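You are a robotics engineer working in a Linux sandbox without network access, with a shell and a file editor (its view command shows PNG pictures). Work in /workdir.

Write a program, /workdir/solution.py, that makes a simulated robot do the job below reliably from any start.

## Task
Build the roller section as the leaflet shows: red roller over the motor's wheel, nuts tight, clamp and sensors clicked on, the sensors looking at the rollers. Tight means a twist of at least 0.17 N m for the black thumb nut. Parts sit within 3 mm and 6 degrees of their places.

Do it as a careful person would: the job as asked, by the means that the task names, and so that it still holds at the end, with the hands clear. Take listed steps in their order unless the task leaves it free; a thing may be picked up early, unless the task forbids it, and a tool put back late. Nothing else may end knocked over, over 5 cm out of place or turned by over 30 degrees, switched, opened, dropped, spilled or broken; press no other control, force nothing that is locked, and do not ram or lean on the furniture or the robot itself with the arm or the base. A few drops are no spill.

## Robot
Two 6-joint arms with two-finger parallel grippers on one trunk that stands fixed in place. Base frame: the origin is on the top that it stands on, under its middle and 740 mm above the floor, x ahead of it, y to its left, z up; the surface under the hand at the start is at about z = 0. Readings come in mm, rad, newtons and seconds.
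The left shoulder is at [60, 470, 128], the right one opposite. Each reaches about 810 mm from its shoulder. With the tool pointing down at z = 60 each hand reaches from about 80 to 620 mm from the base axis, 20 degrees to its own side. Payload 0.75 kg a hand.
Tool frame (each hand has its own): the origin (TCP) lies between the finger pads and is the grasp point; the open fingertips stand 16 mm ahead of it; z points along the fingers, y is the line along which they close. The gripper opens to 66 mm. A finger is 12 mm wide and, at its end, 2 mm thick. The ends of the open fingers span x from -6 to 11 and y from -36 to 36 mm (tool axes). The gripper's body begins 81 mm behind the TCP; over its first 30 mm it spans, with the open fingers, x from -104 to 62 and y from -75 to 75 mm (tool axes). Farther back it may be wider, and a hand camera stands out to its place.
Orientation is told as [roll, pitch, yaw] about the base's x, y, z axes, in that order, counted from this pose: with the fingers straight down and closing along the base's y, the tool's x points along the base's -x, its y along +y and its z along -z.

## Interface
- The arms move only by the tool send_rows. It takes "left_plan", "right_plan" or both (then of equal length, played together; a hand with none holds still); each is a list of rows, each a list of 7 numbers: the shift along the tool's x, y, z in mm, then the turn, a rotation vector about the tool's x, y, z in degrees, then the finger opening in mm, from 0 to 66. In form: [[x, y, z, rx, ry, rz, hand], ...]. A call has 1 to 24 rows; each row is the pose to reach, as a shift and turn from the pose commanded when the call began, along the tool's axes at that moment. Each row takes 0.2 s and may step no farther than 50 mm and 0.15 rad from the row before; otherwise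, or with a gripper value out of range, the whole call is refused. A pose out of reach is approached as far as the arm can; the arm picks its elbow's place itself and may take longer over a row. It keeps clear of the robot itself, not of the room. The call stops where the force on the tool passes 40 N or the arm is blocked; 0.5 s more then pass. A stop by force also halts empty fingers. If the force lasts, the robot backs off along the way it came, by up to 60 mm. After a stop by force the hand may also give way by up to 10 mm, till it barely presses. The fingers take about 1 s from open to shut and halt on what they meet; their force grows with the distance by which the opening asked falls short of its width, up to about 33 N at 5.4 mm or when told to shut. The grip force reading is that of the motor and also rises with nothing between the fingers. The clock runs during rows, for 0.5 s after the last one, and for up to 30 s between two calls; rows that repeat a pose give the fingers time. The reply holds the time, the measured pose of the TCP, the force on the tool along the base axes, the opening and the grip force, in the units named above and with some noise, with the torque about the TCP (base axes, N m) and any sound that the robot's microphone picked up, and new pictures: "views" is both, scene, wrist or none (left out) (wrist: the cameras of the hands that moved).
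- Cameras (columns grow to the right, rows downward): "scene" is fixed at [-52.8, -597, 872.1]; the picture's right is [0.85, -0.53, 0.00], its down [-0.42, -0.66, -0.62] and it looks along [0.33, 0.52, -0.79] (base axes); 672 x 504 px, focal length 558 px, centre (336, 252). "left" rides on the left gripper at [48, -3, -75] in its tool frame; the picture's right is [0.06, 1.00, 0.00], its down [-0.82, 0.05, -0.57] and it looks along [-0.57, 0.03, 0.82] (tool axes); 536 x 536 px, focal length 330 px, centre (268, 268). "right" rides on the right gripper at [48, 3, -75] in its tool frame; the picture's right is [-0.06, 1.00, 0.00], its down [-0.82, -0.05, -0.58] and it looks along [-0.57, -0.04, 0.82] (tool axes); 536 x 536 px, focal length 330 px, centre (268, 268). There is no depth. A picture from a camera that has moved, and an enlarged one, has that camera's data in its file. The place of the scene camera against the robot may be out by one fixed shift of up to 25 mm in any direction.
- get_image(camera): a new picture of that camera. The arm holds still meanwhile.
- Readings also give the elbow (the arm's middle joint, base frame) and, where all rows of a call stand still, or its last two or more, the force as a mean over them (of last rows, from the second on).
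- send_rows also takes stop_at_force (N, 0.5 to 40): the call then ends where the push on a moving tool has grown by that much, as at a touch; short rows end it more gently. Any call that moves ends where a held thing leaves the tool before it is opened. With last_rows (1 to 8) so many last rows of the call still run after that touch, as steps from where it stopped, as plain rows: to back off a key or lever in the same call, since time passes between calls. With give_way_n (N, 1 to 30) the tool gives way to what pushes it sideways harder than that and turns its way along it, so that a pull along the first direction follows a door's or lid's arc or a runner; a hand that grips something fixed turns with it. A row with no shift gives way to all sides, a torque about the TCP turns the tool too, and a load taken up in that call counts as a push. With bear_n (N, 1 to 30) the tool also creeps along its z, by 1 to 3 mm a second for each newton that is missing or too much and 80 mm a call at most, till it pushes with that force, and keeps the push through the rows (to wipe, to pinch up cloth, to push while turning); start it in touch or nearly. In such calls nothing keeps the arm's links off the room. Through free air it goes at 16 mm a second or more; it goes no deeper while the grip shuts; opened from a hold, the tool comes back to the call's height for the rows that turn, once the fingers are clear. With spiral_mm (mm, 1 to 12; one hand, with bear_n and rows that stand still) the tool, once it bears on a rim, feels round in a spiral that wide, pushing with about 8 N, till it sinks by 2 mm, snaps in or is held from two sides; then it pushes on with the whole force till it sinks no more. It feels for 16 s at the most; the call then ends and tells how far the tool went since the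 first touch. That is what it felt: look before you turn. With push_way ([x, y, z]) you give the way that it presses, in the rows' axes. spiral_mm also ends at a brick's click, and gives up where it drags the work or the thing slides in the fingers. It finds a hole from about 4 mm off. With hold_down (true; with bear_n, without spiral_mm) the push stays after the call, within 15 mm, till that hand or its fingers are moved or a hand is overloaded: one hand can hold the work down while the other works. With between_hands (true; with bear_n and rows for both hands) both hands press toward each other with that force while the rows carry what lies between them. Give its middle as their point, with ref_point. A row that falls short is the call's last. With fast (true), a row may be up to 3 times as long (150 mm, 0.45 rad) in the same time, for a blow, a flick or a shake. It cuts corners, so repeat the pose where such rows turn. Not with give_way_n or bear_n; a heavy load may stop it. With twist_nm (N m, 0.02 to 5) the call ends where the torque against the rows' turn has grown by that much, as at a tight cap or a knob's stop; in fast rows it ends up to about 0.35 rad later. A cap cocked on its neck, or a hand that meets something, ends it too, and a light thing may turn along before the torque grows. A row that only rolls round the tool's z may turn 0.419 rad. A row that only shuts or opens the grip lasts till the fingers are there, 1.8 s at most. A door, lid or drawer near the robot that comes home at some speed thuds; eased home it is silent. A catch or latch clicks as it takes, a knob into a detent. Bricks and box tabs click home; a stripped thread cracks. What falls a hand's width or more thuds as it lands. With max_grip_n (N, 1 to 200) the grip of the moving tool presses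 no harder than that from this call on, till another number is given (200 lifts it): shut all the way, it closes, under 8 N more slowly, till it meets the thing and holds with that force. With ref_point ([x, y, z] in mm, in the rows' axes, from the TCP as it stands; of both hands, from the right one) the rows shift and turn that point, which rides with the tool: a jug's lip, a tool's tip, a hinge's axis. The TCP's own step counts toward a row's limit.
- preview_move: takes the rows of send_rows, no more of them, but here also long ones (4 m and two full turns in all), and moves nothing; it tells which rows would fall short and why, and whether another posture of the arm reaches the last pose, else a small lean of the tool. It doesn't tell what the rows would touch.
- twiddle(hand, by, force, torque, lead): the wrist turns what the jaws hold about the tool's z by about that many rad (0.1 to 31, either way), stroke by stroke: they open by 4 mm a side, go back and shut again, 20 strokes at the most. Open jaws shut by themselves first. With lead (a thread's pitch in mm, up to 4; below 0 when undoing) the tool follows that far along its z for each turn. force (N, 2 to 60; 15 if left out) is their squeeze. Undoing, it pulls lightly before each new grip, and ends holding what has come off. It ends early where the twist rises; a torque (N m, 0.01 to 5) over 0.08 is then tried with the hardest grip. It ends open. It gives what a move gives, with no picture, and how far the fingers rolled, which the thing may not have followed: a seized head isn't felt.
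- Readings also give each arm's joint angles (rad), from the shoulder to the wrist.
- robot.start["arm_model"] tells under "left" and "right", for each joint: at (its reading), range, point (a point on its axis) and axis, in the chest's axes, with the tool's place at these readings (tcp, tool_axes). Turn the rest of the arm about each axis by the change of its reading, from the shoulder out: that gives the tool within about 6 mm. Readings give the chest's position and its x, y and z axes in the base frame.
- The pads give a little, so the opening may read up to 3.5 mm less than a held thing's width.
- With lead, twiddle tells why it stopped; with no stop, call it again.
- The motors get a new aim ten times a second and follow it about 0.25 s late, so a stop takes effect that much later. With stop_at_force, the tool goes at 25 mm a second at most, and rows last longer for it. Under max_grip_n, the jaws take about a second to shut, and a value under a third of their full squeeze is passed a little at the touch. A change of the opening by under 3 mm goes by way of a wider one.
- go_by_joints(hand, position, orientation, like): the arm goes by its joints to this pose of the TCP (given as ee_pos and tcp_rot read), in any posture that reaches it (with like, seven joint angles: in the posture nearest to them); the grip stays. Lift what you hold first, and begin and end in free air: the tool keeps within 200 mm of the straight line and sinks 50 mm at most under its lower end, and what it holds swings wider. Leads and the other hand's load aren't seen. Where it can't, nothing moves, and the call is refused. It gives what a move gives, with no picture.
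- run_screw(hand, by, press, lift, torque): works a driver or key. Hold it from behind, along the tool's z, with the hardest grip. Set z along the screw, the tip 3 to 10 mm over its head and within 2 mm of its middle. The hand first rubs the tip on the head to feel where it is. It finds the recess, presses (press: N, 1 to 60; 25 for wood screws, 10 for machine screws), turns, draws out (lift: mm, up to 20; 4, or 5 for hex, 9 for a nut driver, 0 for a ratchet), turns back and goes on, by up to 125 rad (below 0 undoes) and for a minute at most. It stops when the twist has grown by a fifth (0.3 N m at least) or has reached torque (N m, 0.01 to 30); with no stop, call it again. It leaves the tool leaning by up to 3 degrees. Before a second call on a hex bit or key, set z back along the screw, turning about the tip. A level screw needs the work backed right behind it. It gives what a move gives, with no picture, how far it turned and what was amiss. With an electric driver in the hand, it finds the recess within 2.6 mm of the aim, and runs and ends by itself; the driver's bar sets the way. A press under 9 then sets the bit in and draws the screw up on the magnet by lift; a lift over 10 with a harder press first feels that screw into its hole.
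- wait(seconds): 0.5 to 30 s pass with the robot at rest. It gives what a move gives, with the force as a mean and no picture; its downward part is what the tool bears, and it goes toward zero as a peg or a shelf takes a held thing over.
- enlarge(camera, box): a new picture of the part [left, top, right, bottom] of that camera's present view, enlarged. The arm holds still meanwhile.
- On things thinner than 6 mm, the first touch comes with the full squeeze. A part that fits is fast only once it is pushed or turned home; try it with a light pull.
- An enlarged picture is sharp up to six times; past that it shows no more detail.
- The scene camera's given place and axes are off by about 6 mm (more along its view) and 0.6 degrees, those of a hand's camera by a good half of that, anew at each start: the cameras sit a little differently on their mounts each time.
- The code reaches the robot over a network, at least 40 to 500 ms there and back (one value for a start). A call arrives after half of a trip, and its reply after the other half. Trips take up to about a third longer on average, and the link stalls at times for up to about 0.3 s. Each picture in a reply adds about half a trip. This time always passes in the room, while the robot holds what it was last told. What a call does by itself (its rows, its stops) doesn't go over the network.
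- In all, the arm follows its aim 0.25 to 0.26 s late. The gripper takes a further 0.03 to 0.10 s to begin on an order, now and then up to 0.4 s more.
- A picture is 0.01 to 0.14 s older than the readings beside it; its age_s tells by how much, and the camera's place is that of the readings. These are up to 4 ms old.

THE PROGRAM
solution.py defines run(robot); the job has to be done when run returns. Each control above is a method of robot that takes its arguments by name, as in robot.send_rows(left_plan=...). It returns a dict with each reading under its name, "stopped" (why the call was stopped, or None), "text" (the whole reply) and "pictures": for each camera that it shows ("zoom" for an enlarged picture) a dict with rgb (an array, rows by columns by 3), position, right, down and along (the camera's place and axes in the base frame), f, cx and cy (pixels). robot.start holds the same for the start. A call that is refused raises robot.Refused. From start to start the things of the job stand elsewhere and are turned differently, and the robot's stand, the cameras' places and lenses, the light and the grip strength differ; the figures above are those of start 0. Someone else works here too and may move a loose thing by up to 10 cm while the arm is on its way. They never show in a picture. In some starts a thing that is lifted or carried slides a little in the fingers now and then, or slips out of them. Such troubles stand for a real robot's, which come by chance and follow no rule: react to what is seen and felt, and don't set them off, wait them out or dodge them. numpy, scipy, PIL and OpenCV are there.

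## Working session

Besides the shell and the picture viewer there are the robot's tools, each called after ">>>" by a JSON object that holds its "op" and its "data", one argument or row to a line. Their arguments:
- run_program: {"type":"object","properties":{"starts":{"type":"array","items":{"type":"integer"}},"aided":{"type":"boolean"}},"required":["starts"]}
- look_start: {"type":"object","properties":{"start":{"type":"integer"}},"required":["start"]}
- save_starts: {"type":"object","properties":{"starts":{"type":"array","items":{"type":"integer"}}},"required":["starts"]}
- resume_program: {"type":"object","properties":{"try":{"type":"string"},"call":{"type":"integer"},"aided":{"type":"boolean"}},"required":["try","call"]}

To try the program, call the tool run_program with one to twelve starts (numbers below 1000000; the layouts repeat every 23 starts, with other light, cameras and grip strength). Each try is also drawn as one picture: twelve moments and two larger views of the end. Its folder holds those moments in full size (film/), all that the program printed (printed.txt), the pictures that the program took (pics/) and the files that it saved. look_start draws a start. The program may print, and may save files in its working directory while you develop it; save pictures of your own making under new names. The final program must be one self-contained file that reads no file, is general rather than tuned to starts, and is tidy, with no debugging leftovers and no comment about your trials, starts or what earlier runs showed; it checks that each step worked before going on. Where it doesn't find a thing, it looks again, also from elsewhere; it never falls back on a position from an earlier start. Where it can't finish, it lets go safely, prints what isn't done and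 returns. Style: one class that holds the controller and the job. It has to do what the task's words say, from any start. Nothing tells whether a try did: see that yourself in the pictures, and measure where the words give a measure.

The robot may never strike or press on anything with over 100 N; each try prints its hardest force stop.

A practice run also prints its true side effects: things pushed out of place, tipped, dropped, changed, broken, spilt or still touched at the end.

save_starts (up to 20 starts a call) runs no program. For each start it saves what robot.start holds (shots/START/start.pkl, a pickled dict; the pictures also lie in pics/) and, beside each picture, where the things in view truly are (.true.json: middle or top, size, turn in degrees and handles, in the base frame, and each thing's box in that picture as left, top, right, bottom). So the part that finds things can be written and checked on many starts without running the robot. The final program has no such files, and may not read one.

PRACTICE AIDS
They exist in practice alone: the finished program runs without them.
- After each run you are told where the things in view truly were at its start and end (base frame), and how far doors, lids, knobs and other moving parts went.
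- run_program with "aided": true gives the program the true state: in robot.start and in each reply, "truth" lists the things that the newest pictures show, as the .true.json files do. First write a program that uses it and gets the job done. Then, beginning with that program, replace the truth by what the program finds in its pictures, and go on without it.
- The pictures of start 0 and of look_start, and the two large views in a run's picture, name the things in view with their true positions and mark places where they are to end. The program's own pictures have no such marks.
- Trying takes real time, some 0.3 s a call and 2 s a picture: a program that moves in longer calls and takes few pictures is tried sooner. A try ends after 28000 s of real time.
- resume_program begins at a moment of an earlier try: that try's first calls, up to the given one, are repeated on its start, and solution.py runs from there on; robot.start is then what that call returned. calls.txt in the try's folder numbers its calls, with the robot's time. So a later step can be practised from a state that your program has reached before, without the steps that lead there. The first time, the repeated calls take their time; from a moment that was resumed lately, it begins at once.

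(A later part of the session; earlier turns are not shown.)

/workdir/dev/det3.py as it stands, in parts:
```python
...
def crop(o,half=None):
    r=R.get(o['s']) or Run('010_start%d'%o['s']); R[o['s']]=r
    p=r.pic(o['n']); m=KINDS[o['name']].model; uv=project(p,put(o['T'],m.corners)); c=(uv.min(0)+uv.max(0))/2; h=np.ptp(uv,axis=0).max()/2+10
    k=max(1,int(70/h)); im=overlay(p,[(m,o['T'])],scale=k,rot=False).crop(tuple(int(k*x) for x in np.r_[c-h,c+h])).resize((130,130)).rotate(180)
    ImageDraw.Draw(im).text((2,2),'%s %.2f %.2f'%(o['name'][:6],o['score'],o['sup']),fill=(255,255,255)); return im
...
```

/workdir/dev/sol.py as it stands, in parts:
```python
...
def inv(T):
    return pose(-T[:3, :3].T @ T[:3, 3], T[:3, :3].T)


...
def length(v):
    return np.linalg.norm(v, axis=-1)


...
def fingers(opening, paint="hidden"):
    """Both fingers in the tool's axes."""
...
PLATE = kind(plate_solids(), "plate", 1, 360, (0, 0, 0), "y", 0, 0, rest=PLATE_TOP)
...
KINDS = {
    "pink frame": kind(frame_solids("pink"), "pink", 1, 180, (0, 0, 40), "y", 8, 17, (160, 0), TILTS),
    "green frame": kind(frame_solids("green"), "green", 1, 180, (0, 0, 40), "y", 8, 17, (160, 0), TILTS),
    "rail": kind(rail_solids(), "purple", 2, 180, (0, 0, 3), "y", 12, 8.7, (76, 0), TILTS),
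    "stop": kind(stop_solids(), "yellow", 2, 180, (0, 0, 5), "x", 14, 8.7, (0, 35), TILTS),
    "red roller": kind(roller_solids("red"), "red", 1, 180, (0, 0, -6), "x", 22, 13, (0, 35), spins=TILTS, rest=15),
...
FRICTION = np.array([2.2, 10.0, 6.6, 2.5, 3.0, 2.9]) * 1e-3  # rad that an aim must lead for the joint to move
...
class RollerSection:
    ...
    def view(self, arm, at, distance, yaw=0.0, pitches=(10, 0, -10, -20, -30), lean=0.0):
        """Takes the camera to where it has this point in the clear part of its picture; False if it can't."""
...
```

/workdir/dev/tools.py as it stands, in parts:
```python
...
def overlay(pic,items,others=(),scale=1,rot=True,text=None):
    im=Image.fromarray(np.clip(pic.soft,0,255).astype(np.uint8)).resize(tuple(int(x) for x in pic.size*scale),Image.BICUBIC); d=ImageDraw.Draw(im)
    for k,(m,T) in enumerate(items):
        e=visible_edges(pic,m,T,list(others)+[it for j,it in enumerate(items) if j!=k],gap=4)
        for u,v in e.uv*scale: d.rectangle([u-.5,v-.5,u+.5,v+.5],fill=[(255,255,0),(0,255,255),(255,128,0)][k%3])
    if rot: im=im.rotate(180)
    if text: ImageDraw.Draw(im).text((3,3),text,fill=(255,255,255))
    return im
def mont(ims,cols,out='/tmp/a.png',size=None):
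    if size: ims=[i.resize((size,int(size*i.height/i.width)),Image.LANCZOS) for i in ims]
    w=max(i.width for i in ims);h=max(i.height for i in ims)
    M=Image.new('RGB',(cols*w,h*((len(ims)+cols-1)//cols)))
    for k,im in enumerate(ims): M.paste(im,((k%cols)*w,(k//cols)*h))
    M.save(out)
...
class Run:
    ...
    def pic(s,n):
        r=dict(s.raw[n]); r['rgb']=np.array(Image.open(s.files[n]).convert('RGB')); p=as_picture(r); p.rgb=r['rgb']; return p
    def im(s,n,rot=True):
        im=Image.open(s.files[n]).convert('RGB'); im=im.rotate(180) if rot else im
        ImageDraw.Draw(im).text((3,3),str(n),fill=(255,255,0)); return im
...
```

>>> {"op": "run_program", "data": {
  "starts": [0,1]
}}

```text
start 0: the program ran to its end; ended at 394 s after 209 calls; force stops 0; side effects: rs motor is still touched; picture: runs/011_start0/film.png
truly, at the start (base frame, mm): gear motor middle [176.0, -264.0, 20.0], turned -73.0 degrees; pink side frame middle [488.0, 209.0, 35.0], turned -88.0 degrees; green side frame middle [471.0, -161.0, 35.0], turned -92.0 degrees; red drive roller middle [329.0, 386.0, 15.0], turned -105.0 degrees; steel roller middle [246.0, 461.0, 15.0], turned -105.0 degrees; steel roller middle [233.0, 413.0, 15.0], turned -105.0 degrees; steel roller middle [219.0, 365.0, 15.0], turned -105.0 degrees; steel roller middle [342.0, 434.0, 15.0], turned -105.0 degrees; steel roller middle [316.0, 338.0, 15.0], turned -105.0 degrees; guide rail middle [276.0, 269.0, 6.0], turned -8.0 degrees; end stop middle [497.0, 509.0, 9.0], turned -93.0 degrees; guide rail middle [320.0, -181.0, 6.0], turned -7.0 degrees; end stop middle [503.0, -376.0, 9.0], turned -95.0 degrees; motor clamp middle [208.0, -378.0, 18.0], turned -110.0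 degrees; black thumb nut middle [417.0, -237.0, 8.0], turned 81.0 degrees; black thumb nut middle [401.0, -285.0, 8.0], turned 60.0 degrees
truly, at the end (base frame, mm): gear motor middle [309.0, 118.0, 39.0], turned -89.0 degrees; pink side frame middle [488.0, 209.0, 35.0], turned -88.0 degrees; green side frame middle [471.0, -161.0, 35.0], turned -92.0 degrees; red drive roller middle [329.0, 386.0, 15.0], turned -105.0 degrees; steel roller middle [246.0, 461.0, 15.0], turned -105.0 degrees; steel roller middle [233.0, 413.0, 15.0], turned -105.0 degrees; steel roller middle [219.0, 365.0, 15.0], turned -105.0 degrees; steel roller middle [342.0, 434.0, 15.0], turned -105.0 degrees; steel roller middle [316.0, 338.0, 15.0], turned -105.0 degrees; guide rail middle [276.0, 269.0, 6.0], turned -8.0 degrees; end stop middle [497.0, 509.0, 9.0], turned -93.0 degrees; guide rail middle [320.0, -181.0, 6.0], turned -7.0 degrees; end stop middle [503.0, -376.0, 9.0], turned -95.0 degrees; motor clamp middle [208.0, -378.0, 18.0], turned -110.0 degrees; black thumb nut middle [417.0, -237.0, 8.0], turned 81.0 degrees; black thumb nut middle [340.0, -403.0, 8.0], turned 102.0 degrees

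    ~~~~~~~~~~~^^^^^^^^^^^^^^^^^^^
  File "solution.py", line 1451, in g
    try: return f(s, *a, **k)
                ~^^^^^^^^^^^^
  File "solution.py", line 1298, in insert
    raise RuntimeError(f"the {part.name} doesn't go all the way down")
RuntimeError: the motor doesn't go all the way down

start 1: the program ran to its end; ended at 269 s after 110 calls; force stops 0; side effects: none; picture: runs/011_start1/film.png
truly, at the start (base frame, mm): gear motor middle [148.0, -254.0, 20.0], turned -118.0 degrees; pink side frame middle [476.0, 222.0, 35.0], turned -91.0 degrees; green side frame middle [470.0, -182.0, 35.0], turned -89.0 degrees; red drive roller middle [325.0, 456.0, 15.0], turned -76.0 degrees; steel roller middle [216.0, 481.0, 15.0], turned -76.0 degrees; steel roller middle [228.0, 432.0, 15.0], turned -76.0 degrees; steel roller middle [240.0, 384.0, 15.0], turned -76.0 degrees; steel roller middle [314.0, 504.0, 15.0], turned -76.0 degrees; steel roller middle [337.0, 407.0, 15.0], turned -76.0 degrees; guide rail middle [247.0, 266.0, 6.0], turned -9.0 degrees; end stop middle [616.0, 410.0, 9.0], turned -98.0 degrees; guide rail middle [334.0, -221.0, 6.0], turned 4.0 degrees; end stop middle [614.0, -299.0, 9.0], turned -81.0 degrees; motor clamp middle [331.0, -437.0, 18.0], turned -124.0 degrees; black thumb nut middle [408.0, -278.0, 8.0], turned 118.0 degrees; black thumb nut middle [343.0, -372.0, 8.0], turned 67.0 degrees
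truly, at the end (base frame, mm): gear motor middle [118.0, -190.0, 20.0], turned -109.0 degrees; pink side frame middle [476.0, 222.0, 35.0], turned -91.0 degrees; green side frame middle [470.0, -182.0, 35.0], turned -89.0 degrees; red drive roller middle [325.0, 456.0, 15.0], turned -76.0 degrees; steel roller middle [216.0, 481.0, 15.0], turned -76.0 degrees; steel roller middle [228.0, 432.0, 15.0], turned -76.0 degrees; steel roller middle [240.0, 384.0, 15.0], turned -76.0 degrees; steel roller middle [314.0, 504.0, 15.0], turned -76.0 degrees; steel roller middle [337.0, 407.0, 15.0], turned -76.0 degrees; guide rail middle [247.0, 266.0, 6.0], turned -9.0 degrees; end stop middle [616.0, 410.0, 9.0], turned -98.0 degrees; guide rail middle [334.0, -221.0, 6.0], turned 4.0 degrees; end stop middle [614.0, -299.0, 9.0], turned -81.0 degrees; motor clamp middle [331.0, -437.0, 18.0], turned -124.0 degrees; black thumb nut middle [408.0, -278.0, 8.0], turned 118.0 degrees; black thumb nut middle [343.0, -372.0, 8.0], turned 67.0 degrees
^^^^^^^^^^^^^^^^^^^^^^^^^^^^^^^
  File "solution.py", line 929, in send
    raise RuntimeError(f"the {arm.side} arm was stopped: {self.reply['stopped']}")
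RuntimeError: the right arm was stopped: stopped in row 9 (right hand): the held thing left the tool; the commanded pose is now the measured one
```

```bash
cd /workdir/runs; sed -n '/survey/,$p' 011_start0/dev.txt | grep -v "^  File\|^    [a-z~^]" | cut -c1-170 | head -150
```

```text
#42 t=98 cpu=12 survey
#42 t=98 cpu=12 search  
   pic [44] r green frame sup 0.82 n 198 move [-3.09 2.59 0.18 | 0.36 -0.14 1.34] sd [0.24 0.12 0.51 | 0.14 0.20 0.06] 
   pic [44] r nut sup 0.78 n 15 move [-0.26 -0.64 -0.16 | -0.04 -0.00 -4.73] sd [0.19 0.20 0.77 | 0.26 0.27 3.21] 
   pic [44] r nut sup 0.82 n 14 move [-0.37 0.01 -0.62 | -0.00 -0.02 2.97] sd [0.17 0.27 0.79 | 0.27 0.27 4.42] 
   pic [46] r stop sup 0.83 n 66 move [-0.32 -0.40 -1.08 | -0.00 0.06 -0.93] sd [0.09 0.16 0.67 | 0.28 0.24 0.16] 
   pic [46] r clamp sup 0.24 n 32 move [-0.46 0.14 0.13 | -0.06 -0.00 -0.25] sd [0.62 0.39 0.96 | 0.26 0.26 0.96] 
   pic [48] r sensor sup 0.65 n 45 move [0.41 0.32 -0.68 | 0.07 -0.03 -1.28] sd [0.20 0.16 0.91 | 0.24 0.26 0.65] 
   pic [48] r sensor sup 0.73 n 35 move [0.37 -0.32 -0.04 | 0.13 0.02 -2.87] sd [0.17 0.19 0.91 | 0.28 0.27 0.86] 
   pic [48] r motor sup 0.22 n 81 move [-5.10 -2.31 0.15 | -0.05 0.03 0.25] sd [0.62 0.73 1.05 | 0.26 0.28 0.48] 
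   pic [48] r steel roller sup 0.31 n 42 move [0.77 -0.89 -0.36 | -0.00 -0.01 0.80] sd [1.36 0.44 1.98 | 0.28 0.26 0.56] 
   pic [48] r nut sup 0.82 n 15 move [-0.34 -0.64 -1.05 | -0.02 -0.01 1.11] sd [0.20 0.28 0.92 | 0.27 0.28 3.42] 
   pic [48] r nut sup 0.79 n 15 move [0.51 0.57 -1.08 | -0.03 -0.04 5.51] sd [0.24 0.21 0.95 | 0.27 0.28 3.44] 
   pic [50] r clamp sup 0.91 n 30 move [0.07 0.03 1.20 | 0.17 -0.05 2.79] sd [0.24 0.28 0.90 | 0.24 0.26 0.37] 
   pic [50] r motor sup 0.81 n 54 move [0.40 0.02 0.99 | 0.06 0.05 3.61] sd [0.14 0.18 0.62 | 0.29 0.25 0.27] 
   pic [50] r steel roller sup 0.10 n 24 move [3.92 2.18 1.37 | 0.02 -0.07 -0.91] sd [2.26 1.55 1.97 | 0.27 0.29 2.44] 
   pic [50] r steel roller sup 0.19 n 33 move [-1.10 -2.58 1.33 | -0.06 0.03 0.95] sd [1.82 1.63 1.90 | 0.30 0.26 1.46] 
#50 t=124 cpu=28 search  
   pic [53] l pink frame sup 0.89 n 168 move [1.67 1.17 -0.15 | 0.18 0.07 -0.20] sd [0.21 0.13 0.44 | 0.15 0.15 0.06] 
   pic [55] l stop sup 0.80 n 64 move [-0.59 0.97 0.77 | 0.02 -0.04 0.88] sd [0.26 0.17 0.71 | 0.28 0.24 0.20] 
   pic [55] l steel roller sup 0.58 n 17 move [1.29 2.19 0.04 | 0.06 -0.01 -14.71] sd [1.61 0.66 2.08 | 0.28 0.27 0.70] 
   pic [57] l red roller sup 0.87 n 49 move [-0.57 0.11 -1.67 | -0.01 0.01 -0.15] sd [0.17 0.14 1.11 | 0.28 0.27 0.21] 
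   pic [57] l steel roller sup 0.89 n 53 move [-1.07 0.41 -0.22 | -0.04 0.01 -0.69] sd [0.30 0.11 0.96 | 0.27 0.27 0.24] 
   pic [57] l steel roller sup 0.89 n 54 move [1.13 0.86 -0.10 | -0.05 -0.01 -0.32] sd [0.08 0.11 0.94 | 0.27 0.27 0.19] 
   pic [59] l rail sup 0.96 n 98 move [-5.12 1.64 0.13 | 0.03 -0.15 -0.08] sd [0.25 0.10 0.75 | 0.27 0.25 0.07] 
   pic [59] l rail sup 0.56 n 27 move [-0.47 0.24 -0.01 | 0.02 -0.01 -0.25] sd [1.49 0.30 1.06 | 0.27 0.28 0.21] 
   pic [59] l steel roller sup 0.90 n 42 move [0.42 -0.08 0.54 | -0.02 -0.00 -0.42] sd [0.34 0.23 1.21 | 0.29 0.27 0.26] 
   pic [59] l steel roller sup 0.84 n 35 move [-1.21 0.47 -0.02 | -0.07 0.01 -0.49] sd [0.60 0.18 1.43 | 0.29 0.27 0.33] 
   pic [59] l steel roller sup 0.40 n 21 move [-0.87 -0.69 0.85 | -0.06 0.02 0.72] sd [0.50 3.03 1.74 | 0.26 0.28 1.06] 
#59 t=156 cpu=36 search  
   pic [61] l rail sup 0.75 n 54 move [5.01 -2.80 -1.20 | 0.09 -0.23 4.47] sd [0.57 1.43 0.97 | 0.24 0.27 0.43] 
   pic [61] l steel roller sup 0.19 n 15 move [-1.93 -0.45 -0.17 | 0.01 0.02 7.11] sd [1.14 2.67 1.77 | 0.26 0.28 1.01] 
   pic [63] l steel roller sup 0.90 n 59 move [0.99 -0.09 -0.26 | -0.05 -0.01 -0.46] sd [0.10 0.15 0.98 | 0.29 0.27 0.18] 
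==== step 0 motor call 63
#63 t=168 cpu=38 relay  
#63 t=168 cpu=40 pick right motor cost 0.25 [180.01 -273.66 25.99 | -0.00 -0.09 108.61]
   pic [66] r motor sup 0.81 n 119 move [-1.14 -1.08 -0.39 | 0.06 0.41 -0.07] sd [0.10 0.14 0.26 | 0.28 0.17 0.17] 
   pic [66] r motor sup 0.81 n 120 move [-0.04 0.01 -0.03 | 0.02 0.10 -0.00] sd [0.08 0.12 0.18 | 0.26 0.14 0.13] 
   pic [68] r motor sup 0.79 n 148 move [-0.12 -0.18 -0.05 | -0.01 0.12 0.02] sd [0.09 0.11 0.17 | 0.24 0.12 0.12] 
   pic [70] r motor sup 0.73 n 184 move [-0.57 0.11 0.10 | -0.01 0.07 0.01] sd [0.07 0.11 0.12 | 0.22 0.10 0.11] 
   #71 servo 1 calls from [0.25 2.14 -0.47 | 0.16 -0.21 0.09] to [-0.04 0.45 -0.40 | -0.17 -0.02 0.11]
   #72 fingers 0 -> 23.2 32.7
   picked True
#72 t=187 cpu=42 set_down right 
   pic [74] r motor sup 0.88 n 167 move [-0.81 -0.13 0.00 | 0.21 0.04 -0.06] sd [0.09 0.20 0.13 | 0.42 0.13 0.15] 
   pic [74] r motor sup 0.89 n 166 move [-0.80 -0.08 0.02 | 0.36 0.01 -0.15] sd [0.09 0.22 0.13 | 0.47 0.13 0.16] wide
#75 t=195 cpu=42 release right 
   #76 fingers 34.0 -> 33.9 0.1
#77 t=198 cpu=42 pick left motor cost 1.90 [158.34 -13.98 25.00 | 0.00 0.00 -60.00]
   pic [82] l rail sup 0.93 n 86 move [-0.09 -4.33 -0.38 | 0.20 -0.33 -0.05] sd [0.67 0.63 0.59 | 0.25 0.17 0.20] 
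   pic [82] l clamp sup 0.93 n 43 move [7.93 3.74 -3.21 | -0.08 -0.24 -1.22] sd [1.31 0.87 0.55 | 0.20 0.22 0.54] 
   pic [82] l sensor sup 0.42 n 25 move [-6.47 0.18 -0.42 | 0.02 0.01 1.92] sd [1.58 0.28 0.55 | 0.23 0.22 1.52] 
   pic [82] l sensor sup 0.35 n 26 move [-6.18 -0.42 -0.45 | -0.02 -0.02 1.07] sd [1.24 0.39 0.53 | 0.23 0.22 1.18] 
   pic [82] l motor sup 0.72 n 117 move [1.67 0.15 -2.09 | -0.05 -0.20 -0.30] sd [0.07 0.12 0.21 | 0.22 0.15 0.15] 
   pic [82] l nut sup 0.79 n 19 move [1.77 2.27 -0.75 | 0.12 0.01 2.61] sd [0.23 1.23 0.52 | 0.21 0.23 4.05] 
   pic [82] l nut sup 0.61 n 15 move [1.99 2.23 -0.42 | 0.09 0.03 0.48] sd [0.61 1.67 0.57 | 0.21 0.23 4.99] 
   pic [82] l nut sup 0.67 n 16 move [0.67 0.69 -0.60 | 0.04 0.12 0.73] sd [0.98 0.99 0.52 | 0.22 0.22 4.99] 
   pic [82] l nut sup 0.49 n 14 move [-0.92 1.18 -0.33 | 0.04 0.05 1.43] sd [0.73 1.13 0.51 | 0.21 0.23 4.69] 
   pic [82] l sensor sup 0.39 n 22 move [-2.86 2.50 -0.06 | -0.01 -0.01 2.71] sd [0.50 1.21 0.47 | 0.21 0.23 3.19] 
   pic [82] l sensor sup 0.28 n 25 move [-3.40 -0.21 -0.21 | 0.00 0.02 -5.56] sd [1.46 0.37 0.49 | 0.23 0.21 2.44] 
   pic [82] l nut sup 0.54 n 14 move [-7.22 7.29 -0.58 | 0.03 0.10 -0.41] sd [0.66 1.19 0.52 | 0.21 0.23 4.10] 
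   pic [82] l motor sup 0.73 n 116 move [0.02 -0.01 -0.12 | -0.05 -0.02 -0.00] sd [0.06 0.10 0.15 | 0.20 0.12 0.11] 
   pic [84] l motor sup 0.72 n 169 move [-0.56 0.24 0.56 | -0.03 0.06 0.15] sd [0.10 0.09 0.16 | 0.19 0.13 0.09] 
   pic [86] l motor sup 0.85 n 235 move [-0.51 0.25 -0.01 | -0.05 0.15 -0.01] sd [0.08 0.09 0.10 | 0.18 0.11 0.08] 
   #86 servo 0 calls from [0.05 -0.23 0.37 | -0.01 0.14 0.09] to [0.05 -0.23 0.37 | -0.01 0.14 0.09]
   #87 fingers 0 -> 22.9 32.9
   picked True
#87 t=220 cpu=46 insert left  
   pic [89] l plate sup 0.97 n 432 move [-0.58 -0.82 0.99 | 0.01 -0.14 -0.03] sd [0.09 0.06 0.10 | 0.11 0.05 0.03] 
   pic [89] l motor sup 0.70 n 193 move [1.31 -0.09 -0.68 | -0.42 -0.46 -0.19] sd [0.09 0.19 0.12 | 0.40 0.20 0.13] 
   pic [89] l motor sup 0.75 n 191 move [2.26 0.50 -1.87 | 0.04 -2.02 -1.05] sd [0.10 0.21 0.11 | 0.46 0.20 0.13] wide
   held in plate [-76.96 -0.49 25.81 | -0.67 0.30 -0.17] F [-1.7, 2.7, -4.9] w 22.9
   pic [91] l plate sup 0.96 n 422 move [-0.43 -0.08 0.01 | 0.02 -0.02 0.01] sd [0.08 0.05 0.08 | 0.09 0.04 0.03] 
   pic [91] l motor sup 0.68 n 192 move [0.03 0.01 -0.01 | 0.01 -0.06 -0.03] sd [0.07 0.14 0.08 | 0.29 0.14 0.09] 
   pic [91] l motor sup 0.68 n 191 move [0.07 0.00 -0.05 | -0.01 -0.18 -0.10] sd [0.10 0.20 0.12 | 0.42 0.20 0.13] wide
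   held in plate [-76.79 -0.59 8.72 | 0.06 -0.02 0.04] F [1.6, -1.1, -1.7] w 22.9
   #101 servo 10 calls from [0.86 -1.16 -1.22 | -0.25 -0.12 -0.04] to [0.14 0.75 0.14 | -0.33 0.30 0.09]
   pic [102] l plate sup 0.94 n 421 move [0.14 0.08 0.06 | 0.02 -0.01 0.00] sd [0.08 0.05 0.08 | 0.08 0.04 0.03] 
   pic [102] l motor sup 0.68 n 191 move [0.00 -0.01 -0.01 | 0.01 -0.03 0.01] sd [0.06 0.12 0.07 | 0.24 0.12 0.08] 
   pic [102] l motor sup 0.70 n 154 move [1.54 -0.48 -1.75 | -1.82 -1.15 0.11] sd [0.17 0.22 0.21 | 0.49 0.25 0.15] wide
   held in plate [-74.34 -0.79 5.62 | -1.35 -1.10 -0.02] F [3.8, -6.1, -1.7] w 22.9
   #105 servo 3 calls from [0.40 0.77 1.61 | 0.83 -1.52 0.02] to [-0.13 0.09 -0.29 | -0.28 0.19 -0.05]
   pic [106] l plate sup 0.97 n 455 move [-0.15 -0.15 -0.23 | -0.00 -0.01 -0.01] sd [0.08 0.05 0.09 | 0.08 0.04 0.03] 
   pic [106] l motor sup 0.72 n 172 move [0.17 -0.05 -0.21 | -0.29 -0.20 -0.02] sd [0.09 0.16 0.11 | 0.35 0.15 0.11] 
   pic [106] l motor sup 0.67 n 190 move [-1.40 0.33 1.67 | 1.53 0.99 -0.01] sd [0.10 0.21 0.12 | 0.44 0.20 0.14] wide
   held in plate [-76.01 -0.02 7.55 | 0.11 -0.23 0.01] F [-0.8, 1.0, -4.1] w 22.9
   #109 servo 3 calls from [0.31 -0.49 -0.11 | -0.05 -0.07 -0.01] to [0.06 0.10 -0.60 | -0.14 -0.20 0.02]
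   pic [110] l plate sup 0.95 n 458 move [0.03 0.21 -0.00 | 0.03 -0.00 0.01] sd [0.07 0.05 0.08 | 0.07 0.03 0.02] 
   pic [110] l motor sup 0.73 n 154 move [-0.04 -0.01 0.05 | -0.00 0.04 0.02] sd [0.08 0.13 0.09 | 0.28 0.12 0.09] 
   pic [110] l motor sup 0.75 n 188 move [-0.56 0.50 0.65 | 1.22 0.21 -0.52] sd [0.10 0.22 0.12 | 0.49 0.17 0.13] wide
   held in plate [-76.85 0.01 8.53 | 1.23 0.11 -0.60] F [0.8, -1.2, -2.5] w 22.9
   #120 servo 10 calls from [0.96 -1.17 -0.99 | -0.39 1.05 0.60] to [0.45 0.50 -0.18 | 0.33 0.44 0.03]
#120 t=269 cpu=50 dip left 6.5
   pic [122] l plate sup 0.95 n 443 move [-0.02 -0.19 0.28 | 0.00 -0.02 0.01] sd [0.08 0.05 0.08 | 0.08 0.04 0.03] 
   pic [122] l motor sup 0.73 n 186 move [-0.01 0.02 0.03 | 0.08 -0.04 -0.01] sd [0.07 0.16 0.08 | 0.35 0.12 0.10] 
   pic [122] l motor sup 0.74 n 187 move [-0.05 0.11 0.07 | 0.30 -0.11 -0.06] sd [0.10 0.22 0.12 | 0.48 0.18 0.13] wide
   held in plate [-75.77 -1.24 5.38 | 0.51 -0.22 -0.01] F [-2.0, 5.0, 1.3] w 22.9
   pic [124] l plate sup 0.97 n 446 move [-0.03 -0.01 -0.04 | 0.00 0.00 0.01] sd [0.08 0.05 0.08 | 0.07 0.03 0.03] 
   pic [124] l motor sup 0.76 n 178 move [-0.01 0.02 0.01 | 0.05 -0.01 -0.01] sd [0.06 0.13 0.07 | 0.28 0.10 0.08] 
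   pic [124] l motor sup 0.76 n 182 move [-0.05 0.15 0.04 | 0.32 -0.07 -0.02] sd [0.10 0.22 0.11 | 0.47 0.18 0.13] wide
   held in plate [-76.42 -2.29 8.31 | -0.03 0.16 -0.04] F [-0.4, 0.1, -3.7] w 22.9
   #129 servo 5 calls from [2.53 -0.70 -0.77 | -0.43 -0.21 0.04] to [0.24 0.20 0.01 | -0.36 0.01 0.25]
   pic [130] l plate sup 0.95 n 442 move [-0.11 -0.12 -0.15 | -0.01 0.02 -0.00] sd [0.08 0.05 0.08 | 0.07 0.03 0.03] 
   pic [130] l motor sup 0.73 n 189 move [0.00 0.01 -0.01 | 0.03 -0.02 -0.00] sd [0.05 0.11 0.06 | 0.25 0.09 0.07] 
   pic [130] l motor sup 0.73 n 191 move [0.04 0.10 -0.05 | 0.21 -0.13 0.03] sd [0.10 0.22 0.12 | 0.49 0.18 0.13] wide
   held in plate [-76.45 -0.42 7.48 | 0.28 0.08 -0.27] F [0.6, 0.0, -4.0] w 22.9
   #134 servo 4 calls from [0.87 -0.78 0.04 | -0.35 0.10 0.27] to [0.01 0.15 -0.20 | -0.31 0.15 0.09]
   pic [135] l plate sup 0.95 n 441 move [0.03 -0.09 0.14 | 0.00 -0.01 -0.00] sd [0.08 0.05 0.08 | 0.07 0.03 0.03] 
   pic [135] l motor sup 0.71 n 188 move [0.01 0.00 -0.01 | 0.02 -0.02 -0.00] sd [0.05 0.10 0.05 | 0.22 0.08 0.06] 
   pic [135] l motor sup 0.70 n 193 move [-0.98 -0.13 1.22 | 0.64 0.92 0.60] sd [0.10 0.20 0.12 | 0.42 0.20 0.13] wide
   held in plate [-76.47 -0.33 7.48 | 0.37 0.05 -0.08] F [1.4, -2.7, -0.8] w 22.9
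   #145 servo 10 calls from [0.76 -0.82 0.03 | -0.33 0.19 0.08] to [-0.32 1.31 0.11 | 0.08 0.33 -0.23]
   pic [146] l plate sup 0.95 n 441 move [-0.22 -0.02 0.03 | 0.00 -0.02 -0.01] sd [0.08 0.05 0.08 | 0.07 0.03 0.03] 
   pic [146] l motor sup 0.69 n 190 move [0.01 -0.00 -0.01 | 0.02 -0.02 0.00] sd [0.05 0.09 0.05 | 0.20 0.07 0.06] 
   pic [146] l motor sup 0.68 n 193 move [-0.99 -0.16 1.23 | 0.61 0.87 0.60] sd [0.10 0.20 0.12 | 0.42 0.21 0.13] wide
   held in plate [-75.07 -0.03 7.30 | 0.55 -0.37 0.20] F [5.2, -7.4, -1.6] w 22.9
   #156 servo 10 calls from [0.47 0.39 0.11 | 0.10 0.37 -0.20] to [0.36 -0.94 0.68 | -0.68 0.41 0.17]
#156 t=319 cpu=54 dip left 6.5
   pic [158] l plate sup 0.95 n 450 move [0.05 -0.08 -0.02 | 0.00 -0.00 0.01] sd [0.08 0.05 0.08 | 0.07 0.03 0.03] 
   pic [158] l motor sup 0.72 n 186 move [-0.01 -0.00 0.01 | -0.00 0.01 0.00] sd [0.04 0.09 0.05 | 0.19 0.07 0.05] 
   pic [158] l motor sup 0.69 n 188 move [-1.07 -0.26 1.33 | 0.39 1.18 0.60] sd [0.10 0.20 0.12 | 0.41 0.20 0.13] wide
   held in plate [-78.43 -0.87 3.43 | 0.38 0.83 -0.20] F [-0.2, 1.5, -2.2] w 22.9
   pic [160] l plate sup 0.95 n 446 move [-0.04 0.05 -0.03 | 0.00 -0.00 -0.01] sd [0.08 0.05 0.08 | 0.07 0.03 0.03] 
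   pic [160] l motor sup 0.71 n 191 move [-0.00 0.00 0.00 | 0.01 0.00 0.01] sd [0.04 0.08 0.04 | 0.18 0.06 0.05] 
   pic [160] l motor sup 0.72 n 189 move [-0.03 0.02 0.04 | 0.09 -0.00 0.01] sd [0.10 0.23 0.12 | 0.50 0.18 0.14] wide
   held in plate [-76.83 -0.35 10.40 | 0.09 0.00 -0.25] F [2.9, -3.8, -1.0] w 22.9
   #170 servo 10 calls from [0.69 -1.19 -2.89 | -0.27 -0.09 0.25] to [0.45 0.56 -0.28 | -0.57 -0.11 0.17]
   pic [171] l plate sup 0.95 n 444 move [0.05 0.06 0.12 | 0.01 -0.00 0.00] sd [0.08 0.05 0.08 | 0.07 0.03 0.03] 
   pic [171] l motor sup 0.70 n 192 move [-0.00 0.00 -0.00 | 0.02 0.00 0.01] sd [0.04 0.08 0.04 | 0.17 0.06 0.05] 
   pic [171] l motor sup 0.73 n 183 move [-1.02 -0.22 1.25 | 0.44 1.07 0.66] sd [0.09 0.19 0.11 | 0.41 0.20 0.13] wide
   held in plate [-76.89 -1.19 8.80 | 0.50 1.38 0.45] F [-1.6, 1.4, -4.8] w 22.9
   #181 servo 10 calls from [1.53 -0.65 -0.92 | -1.65 0.31 -0.46] to [0.42 0.70 -0.20 | -0.90 -0.44 0.02]
   pic [182] l plate sup 0.95 n 420 move [-0.17 0.09 0.04 | 0.01 -0.01 0.01] sd [0.08 0.05 0.08 | 0.07 0.04 0.03] 
   pic [182] l motor sup 0.68 n 192 move [-0.01 0.01 0.01 | 0.06 -0.01 -0.01] sd [0.07 0.14 0.08 | 0.30 0.14 0.09] 
   pic [182] l motor sup 0.71 n 181 move [-0.01 0.04 0.00 | 0.14 -0.05 -0.05] sd [0.09 0.20 0.11 | 0.42 0.20 0.13] wide
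   held in plate [-76.02 -0.86 7.71 | -0.15 0.65 -0.09] F [1.6, -2.3, -3.8] w 22.9
   #192 servo 10 calls from [1.06 -0.10 -0.03 | -0.91 -0.34 0.09] to [-0.73 -0.35 0.28 | -1.11 -0.30 -0.01]
   pic [193] l plate sup 0.96 n 421 move [-0.02 -0.14 0.04 | 0.00 -0.00 -0.00] sd [0.08 0.05 0.08 | 0.07 0.03 0.03] 
   pic [193] l motor sup 0.69 n 192 move [0.01 -0.01 -0.00 | 0.02 -0.04 -0.00] sd [0.06 0.12 0.07 | 0.24 0.11 0.08] 
   pic [193] l motor sup 0.69 n 193 move [0.02 -0.01 -0.00 | 0.04 -0.13 -0.01] sd [0.09 0.20 0.11 | 0.42 0.20 0.13] wide
   held in plate [-77.18 0.37 7.18 | -0.03 0.81 -0.05] F [0.2, -2.1, -2.3] w 22.9
   #203 servo 10 calls from [-0.11 -1.21 0.54 | -1.08 -0.22 0.05] to [0.38 -0.74 0.97 | -1.27 -0.63 0.12]
#203 t=386 cpu=58 dip left 6.5
   pic [205] l plate sup 0.95 n 442 move [-0.14 -0.10 -0.02 | -0.01 -0.02 0.01] sd [0.08 0.05 0.08 | 0.08 0.03 0.03] 
   pic [205] l motor sup 0.54 n 193 move [-0.05 0.06 -0.01 | 0.06 0.08 -0.06] sd [0.05 0.11 0.06 | 0.23 0.10 0.07] 
   pic [205] l motor sup 0.72 n 183 move [0.51 0.07 -0.77 | -0.64 0.72 -0.48] sd [0.10 0.22 0.11 | 0.47 0.17 0.13] wide
   held in plate [-77.26 -0.95 2.32 | -1.31 2.22 -0.70] F [-1.1, 1.2, -2.2] w 22.9
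#206 t=390 cpu=58 press left 6
   pic [209] l plate sup 0.95 n 413 move [0.01 -0.03 0.14 | 0.01 0.00 0.01] sd [0.08 0.05 0.08 | 0.08 0.04 0.03] 
   pic [209] l motor sup 0.56 n 186 move [-0.07 0.02 -0.09 | -0.03 0.27 0.03] sd [0.08 0.18 0.09 | 0.38 0.13 0.11] 
```

```bash
cd /workdir/runs; sed -n '/==== step 0/,$p' 011_start1/dev.txt | grep -v "^  File\|^    [a-z~^]" | cut -c1-190 | head -30; cd ../dev; cat >> tools.py <<'EOF'
def show(r,n,names=None,scale=1,last=True):
    """overlay of accepted (or last) fits in picture n"""
    p=r.pic(n); ms={}
    for m in r.meas:
        if m['n'][0]==n and m['name']!='fingers' and (names is None or m['name'] in names):
            key=(m['name'],tuple((m['guess'][:3,3]/20).round()))
            if m['taken'] or key not in ms or not ms[key]['taken']: ms[key]=m
    ms=list(ms.values())
    if not ms: return r.im(n)
    items=[((PLATE if m['name']=='plate' else KINDS[m['name']]).model,m['T']) for m in ms]
    m=ms[0]; view=inv(m['camera'])
    oth=[(fingers(round(m['width']*2)/2),inv(m['mount']))]+[(KINDS[a].model,view@T) for a,T,mo,me in m['things'] if not any(length((view@T)[:3,3]-x['guess'][:3,3])<12 for x in ms)]
    return overlay(p,items,oth,scale,text=str(n)+' '+' '.join('%s %.2f'%(m['name'],m['support']) for m in ms))
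EOF
python -c "
from tools import *
r=Run('011_start0')
mont([show(r,n,scale=2).crop((150,300,950,1072)) for n in (70,74,86,91,122,209)],3,size=660)"
```

```text
==== step 0 motor call 97
#97 t=240 cpu=41 relay  
#97 t=240 cpu=43 pick right motor cost 0.06 [141.00 -260.09 23.55 | 0.06 0.02 62.16]
   pic [100] r motor sup 0.01 n 143 move [0.49 -1.60 -0.00 | -0.01 0.01 -0.42] sd [0.65 0.42 0.92 | 0.27 0.33 1.18] 
   pic [100] r motor sup 0.85 n 116 move [1.59 2.84 -1.14 | 0.05 0.22 -3.62] sd [0.21 0.12 0.30 | 0.22 0.24 0.17] 
   pic [100] r steel roller sup 0.38 n 15 move [-2.46 1.35 -0.17 | -0.00 -0.00 -0.43] sd [1.71 3.44 1.24 | 0.29 0.27 1.19] 
   picked False
#100 t=249 cpu=45 relay  
#100 t=249 cpu=48 pick right motor cost 0.08 [110.59 -190.23 23.82 | 0.08 -0.22 63.88]
   pic [102] r rail sup 0.94 n 46 move [-0.27 4.29 -0.53 | -0.02 -0.03 0.76] sd [0.45 3.12 0.97 | 0.23 0.26 0.89] 
   pic [102] r motor sup 0.87 n 147 move [-1.13 0.10 -0.04 | 0.04 0.04 0.23] sd [0.11 0.11 0.26 | 0.24 0.17 0.14] 
   pic [102] r motor sup 0.87 n 147 move [-0.01 0.01 -0.02 | 0.02 0.03 -0.01] sd [0.08 0.10 0.19 | 0.22 0.14 0.11] 
   pic [104] r motor sup 0.81 n 169 move [0.13 0.38 0.29 | 0.02 0.13 -0.02] sd [0.09 0.10 0.17 | 0.20 0.13 0.10] 
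   pic [106] r motor sup 0.70 n 240 move [0.25 0.04 0.47 | 0.01 0.02 -0.01] sd [0.08 0.09 0.13 | 0.19 0.11 0.09] 
   #108 servo 2 calls from [-1.59 -0.15 -0.20 | 0.20 0.03 0.24] to [0.33 -0.33 1.18 | 0.06 -0.43 -0.21]
   #109 fingers 0 -> 23.2 33.0
   picked True
#109 t=267 cpu=49 set_down right 
   #110 send_rows: stopped in row 9 (right hand): the held thing left the tool; the commanded pose is now the measured one stopped in row 9 (right hand): the held thing left the tool; the co
  !! set_down: the right arm was stopped: stopped in row 9 (right hand): the held thing left the tool; the commanded pose is now the measured one
Traceback (most recent call last):
RuntimeError: the right arm was stopped: stopped in row 9 (right hand): the held thing left the tool; the commanded pose is now the measured one

left errors [-0.27  0.28  0.16 -0.   -0.24  3.5 ] [-0.18 -0.04  0.07 -0.03  0.11  0.08] [-0.01  0.01  0.15  0.23] mount [5.28 -1.94 4.83 | -0.49 0.25 -0.12] drag [[-2.0, -3.1, 4.4, 1.8, -2.0
right errors [-0.64  0.55 -0.42  1.03  0.15 -1.38] [-0.1  -0.13  0.05 -0.    0.17  0.04] [-0.01  0.04  0.03  0.38] mount [-2.23 3.14 -1.31 | -0.07 -0.08 -0.26] drag [[0.2, -2.0, 3.5, -0.2, -
plate [307.36 40.80 13.03 | 0.00 -0.00 -89.87]
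pink frame True [478.52 222.09 -0.89 | 0.03 -0.07 89.09] 
green frame True [471.79 -181.78 -1.14 | -0.01 -0.06 90.94] 
```

View /tmp/a.png

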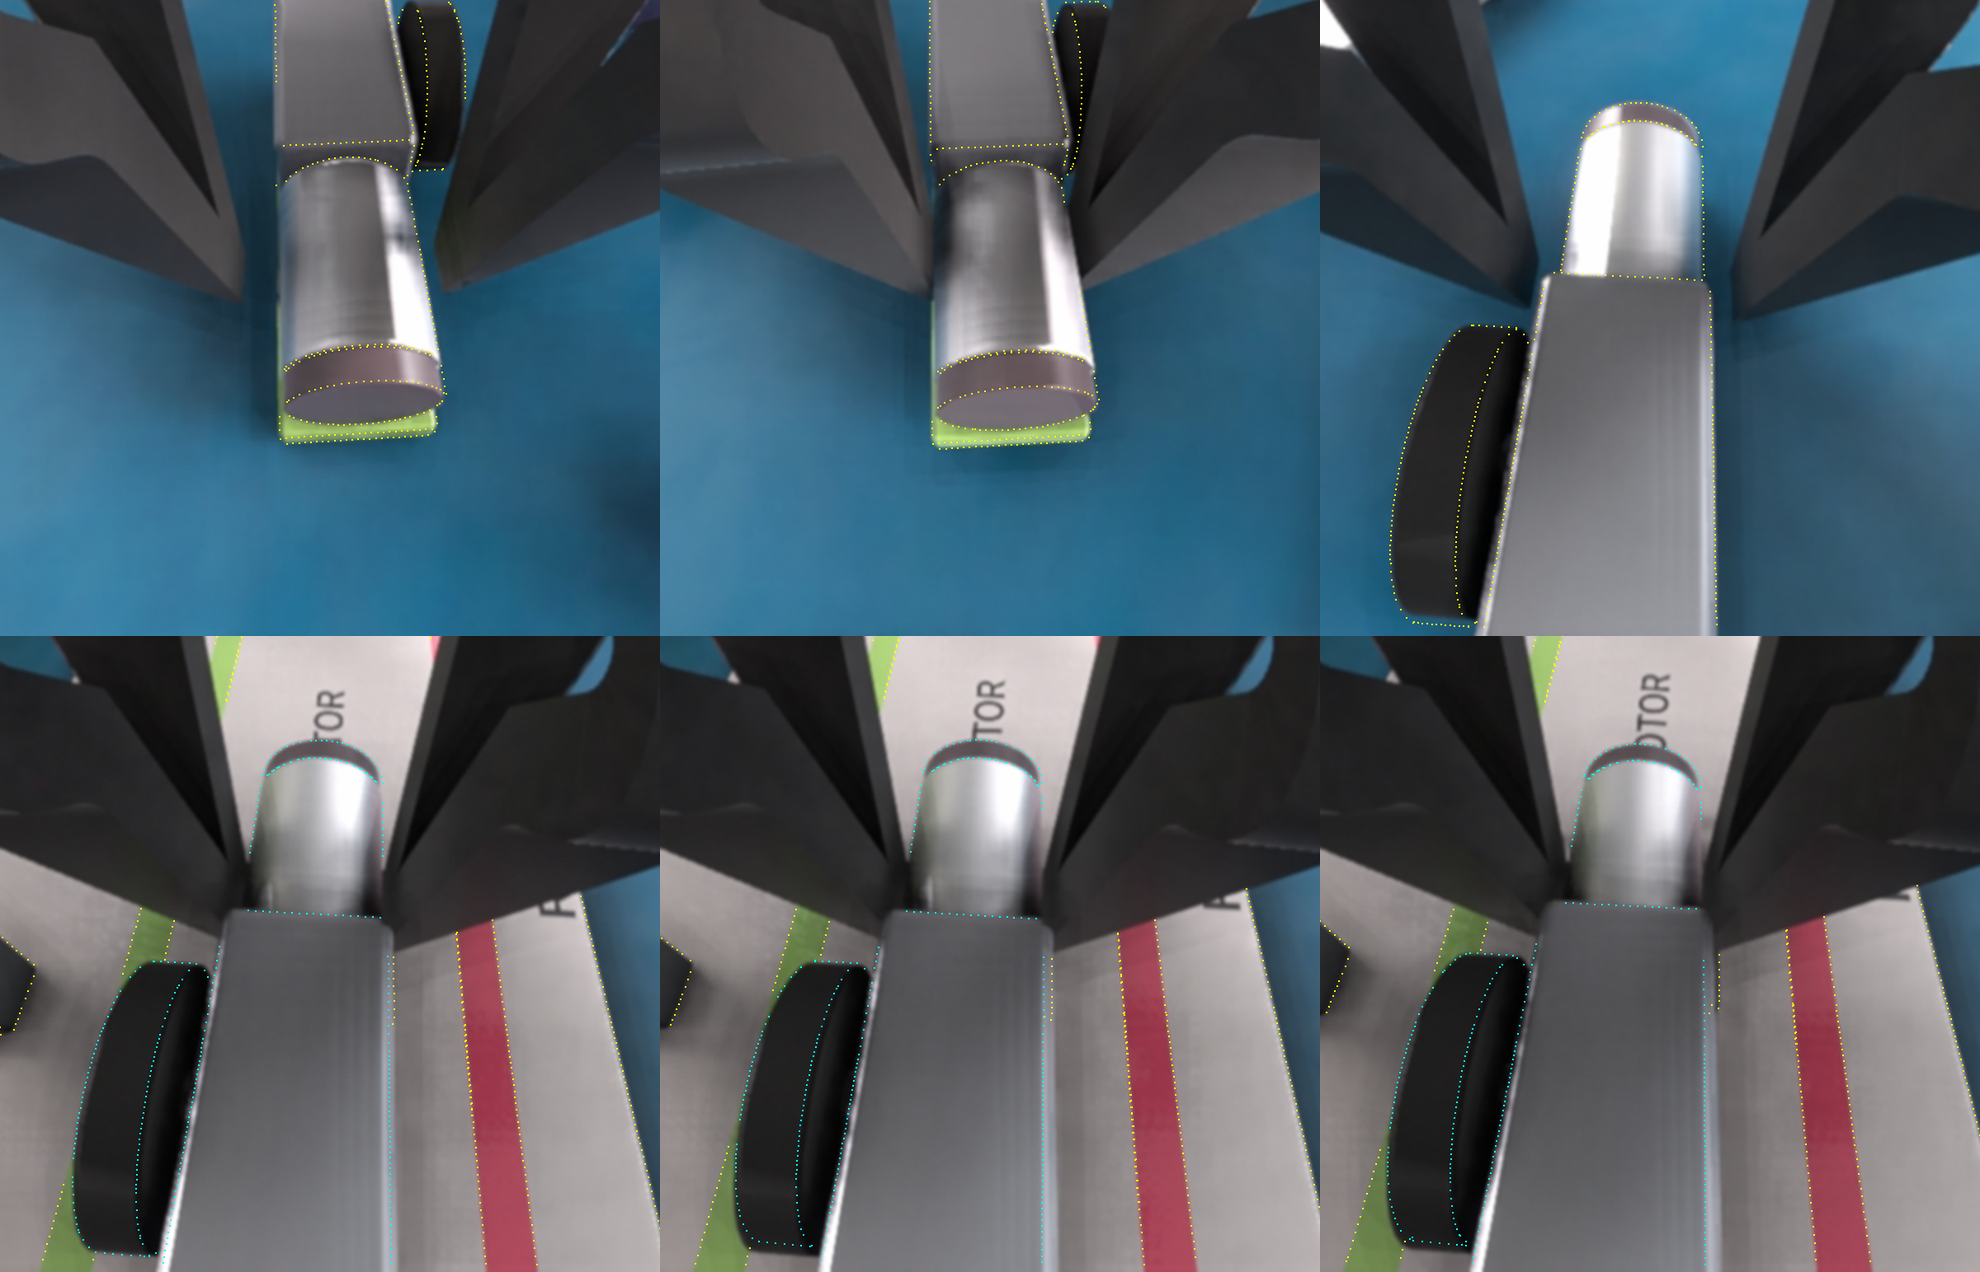

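```bash
cd /workdir/dev; cat > dr.py <<'EOF'
from tools import *
r=Run(sys.argv[1]); a,b=int(sys.argv[2]),int(sys.argv[3]); np.set_printoptions(precision=1,floatmode='fixed',sign=' ')
f=lambda v:' '.join('%5.1f'%x if abs(x)>1e-6 else '    .' for x in v*1000)
for d in r.log['drive']:
    if a<=d['n']<=b: print(d['n'],'want',f(d['path'][-1]-d['q0']),' got',f(d['q']-d['q0']),' centre',f(d['drag'][:,0]),' fr',f(FRICTION+d['drag'][:,1]))
print(d['q'])
EOF
python dr.py 011_start0 88 121
```

```text
88 want -387.8 -221.7 212.6  -1.5   6.0 -893.5  got -387.7 -215.4 214.2  -2.9   8.2 -892.8  centre  -1.4  -1.8   1.1   0.7  -0.7  -1.9  fr   1.2  11.4   7.6   1.8   3.6   3.2
90 want   3.7  20.0  30.8  -7.7 -61.3  10.1  got   3.4  19.6  30.1  -8.1 -60.4  12.3  centre  -1.4   1.2   1.5   0.4  -0.0  -1.9  fr   1.3  13.1   7.4   1.6   3.9   3.3
92 want     .   2.8     .     .  -8.3     .  got  -0.4   5.5  -2.9   0.9  -8.9  -0.2  centre  -1.5   1.0   1.4   0.3   0.0  -1.3  fr   1.3  13.3   7.5   1.6   3.9   2.9
93 want     .     .     .     .   4.0  -2.1  got   0.7  -0.0   0.1  -0.0   5.3  -7.1  centre  -1.5   1.9   1.4   0.3  -0.1  -1.3  fr   1.3  12.8   7.5   1.6   3.9   2.9
94 want     .  -1.6     .  -1.8     .   5.6  got   0.6  -0.1  -0.2  -1.7  -0.4   7.1  centre  -1.5   1.9   1.4   0.3   0.3  -2.4  fr   1.3  12.8   7.5   1.6   3.6   2.2
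95 want     .     .     .     .     .  -3.9  got   0.3  -0.6   1.0  -0.3  -0.5   0.2  centre  -1.5   2.6   1.4   0.3   0.3  -2.1  fr   1.3  13.3   7.5   1.6   3.6   2.0
96 want     .  -1.4     .  -1.6     .     .  got  -0.4  -0.1  -0.5  -0.8   1.0  -0.0  centre  -1.5   2.6   1.4   0.3   0.3  -1.5  fr   1.3  13.3   7.5   1.6   3.6   2.5
97 want     .     .     .     .  -1.7     .  got  -0.3  -0.2  -1.8  -0.7   0.4   0.0  centre  -1.5   2.9   1.4   0.4   0.3  -1.5  fr   1.3  13.6   7.5   1.6   3.6   2.5
98 want     .   1.3     .     .     .   4.2  got   0.8   0.3  -0.5   0.2  -0.1   6.5  centre  -1.5   2.9   1.4   0.4   0.6  -1.5  fr   1.3  13.6   7.5   1.6   3.8   2.5
99 want     .   1.9     .     .     .  -5.2  got   0.5   1.7   0.1   0.5   3.6  -6.9  centre  -1.5   2.6   1.4   0.4   0.6  -1.2  fr   1.3  13.8   7.5   1.6   3.8   2.3
100 want     .     .     .  -2.2  -3.2   3.3  got   2.4   0.2  -0.7  -5.8  -4.5   5.0  centre  -1.5   2.6   1.4   0.4   0.6  -1.4  fr   1.3  13.8   7.5   1.6   3.8   2.1
101 want     .     .     .  -1.7   2.4   3.0  got  -0.1  -0.1   0.2   0.1   0.1   0.7  centre  -1.5   2.6   1.4   0.0   0.4  -1.2  fr   1.3  13.8   7.5   1.4   3.7   2.0
103 want  12.0  -3.8     . -34.0   3.0  27.6  got  10.6  -2.8  -1.7 -29.4   5.2  24.4  centre  -1.5   2.6   1.4   0.2  -0.0  -1.4  fr   1.3  13.8   7.5   1.5   4.0   2.1
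104 want     .   1.0     .     .     .  -2.5  got   2.3  -0.1   0.2   0.0  -1.7   3.1  centre  -1.8   2.9   1.4   0.3   0.3  -1.7  fr   1.5  14.0   7.5   1.6   3.8   2.3
105 want     .     .     .  -6.0   2.5     .  got   1.5   0.0   0.1 -10.3   2.2   5.4  centre  -1.8   2.6   1.4   0.3   0.3  -1.2  fr   1.5  14.2   7.5   1.6   3.8   2.8
107 want     .     .     .     .  -2.7     .  got  -0.3   3.0  -6.1   2.5   0.8   0.4  centre  -1.8   2.6   1.4  -0.1   0.2  -1.2  fr   1.5  14.2   7.5   1.4   3.8   2.8
108 want     .     .     .  -2.0   4.5     .  got  -0.1   0.0  -0.1  -0.5   5.1  -0.0  centre  -1.8   2.6   1.4  -0.1   0.6  -1.2  fr   1.5  14.2   7.5   1.4   4.1   2.8
109 want     .     .     .     .     .  -5.1  got   0.2  -0.2  -0.2  -0.7   0.4  -2.0  centre  -1.8   2.6   1.4   0.1   0.7  -1.2  fr   1.5  14.2   7.5   1.4   4.1   2.8
111 want  -8.8   2.0     .  20.7  -7.4  -7.7  got  -6.7   2.8  -3.3  19.4 -13.0  -6.0  centre  -1.8   2.6   1.4   0.1   0.7  -0.8  fr   1.5  14.2   7.5   1.4   4.1   3.0
112 want     .   1.1     .  -3.5   9.7   2.7  got   0.1   3.9  -0.7  -0.1  13.5  -0.0  centre  -1.2   3.0   1.4  -0.2   0.2  -0.7  fr   1.9  14.1   7.5   1.6   3.7   3.1
113 want     .  -2.3     .  -3.2  -3.2   2.3  got  -0.0  -0.4   0.4  -0.6  -5.3   0.1  centre  -1.2   3.8   1.4   0.1   0.5  -0.9  fr   1.9  13.8   7.5   1.8   3.4   3.3
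114 want     .  -1.1     .  -2.7     .   4.6  got   0.1  -1.1  -0.5  -4.4  -1.2   9.0  centre  -1.2   4.5   1.4   0.3   0.4  -1.1  fr   1.9  14.3   7.5   1.9   3.3   3.4
115 want     .     .     .   1.8   3.2  -6.6  got  -0.1  -0.2  -0.4   0.5   2.6  -5.6  centre  -1.2   4.5   1.4   0.2   0.4  -0.8  fr   1.9  14.3   7.5   1.8   3.3   3.2
116 want     .     .     .     .     .   5.1  got   0.4   0.0  -0.0  -1.1   0.0   9.3  centre  -1.2   4.5   1.4   0.0   0.3  -0.7  fr   1.9  14.3   7.5   2.0   3.3   3.2
117 want     .     .     .   1.7     .  -7.5  got  -0.2  -0.5   0.6   5.2  -1.5 -11.2  centre  -1.2   4.5   1.4   0.0   0.3  -0.4  fr   1.9  14.3   7.5   2.0   3.3   3.0
118 want     .     .     .  -3.0   2.0     .  got   0.4  -0.2   0.0  -1.3  -0.0   0.4  centre  -1.2   4.5   1.4   0.4   0.3  -0.7  fr   1.9  14.3   7.5   1.6   3.3   2.8
119 want     .     .     .  -2.6   2.1     .  got     .     .     .     .     .     .  centre  -1.2   4.5   1.4   0.5   0.2  -0.7  fr   1.9  14.3   7.5   1.7   3.5   2.8
120 want     .     .     .  -2.6   2.1     .  got  -0.0  -0.6   0.4   0.0  -0.2  -0.0  centre  -1.2   4.5   1.4   0.7   0.0  -0.7  fr   1.9  14.3   7.5   1.8   3.6   2.8
121 want     .  14.7     .     .     .     .  got   1.8   6.4  -2.7  -0.4   3.7   3.6  centre  -1.2   4.5   1.4   0.8  -0.1  -0.7  fr   1.9  14.3   7.5   1.9   3.7   2.8
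[ 1.0  0.4  1.7  0.0  1.1 -0.6]
```

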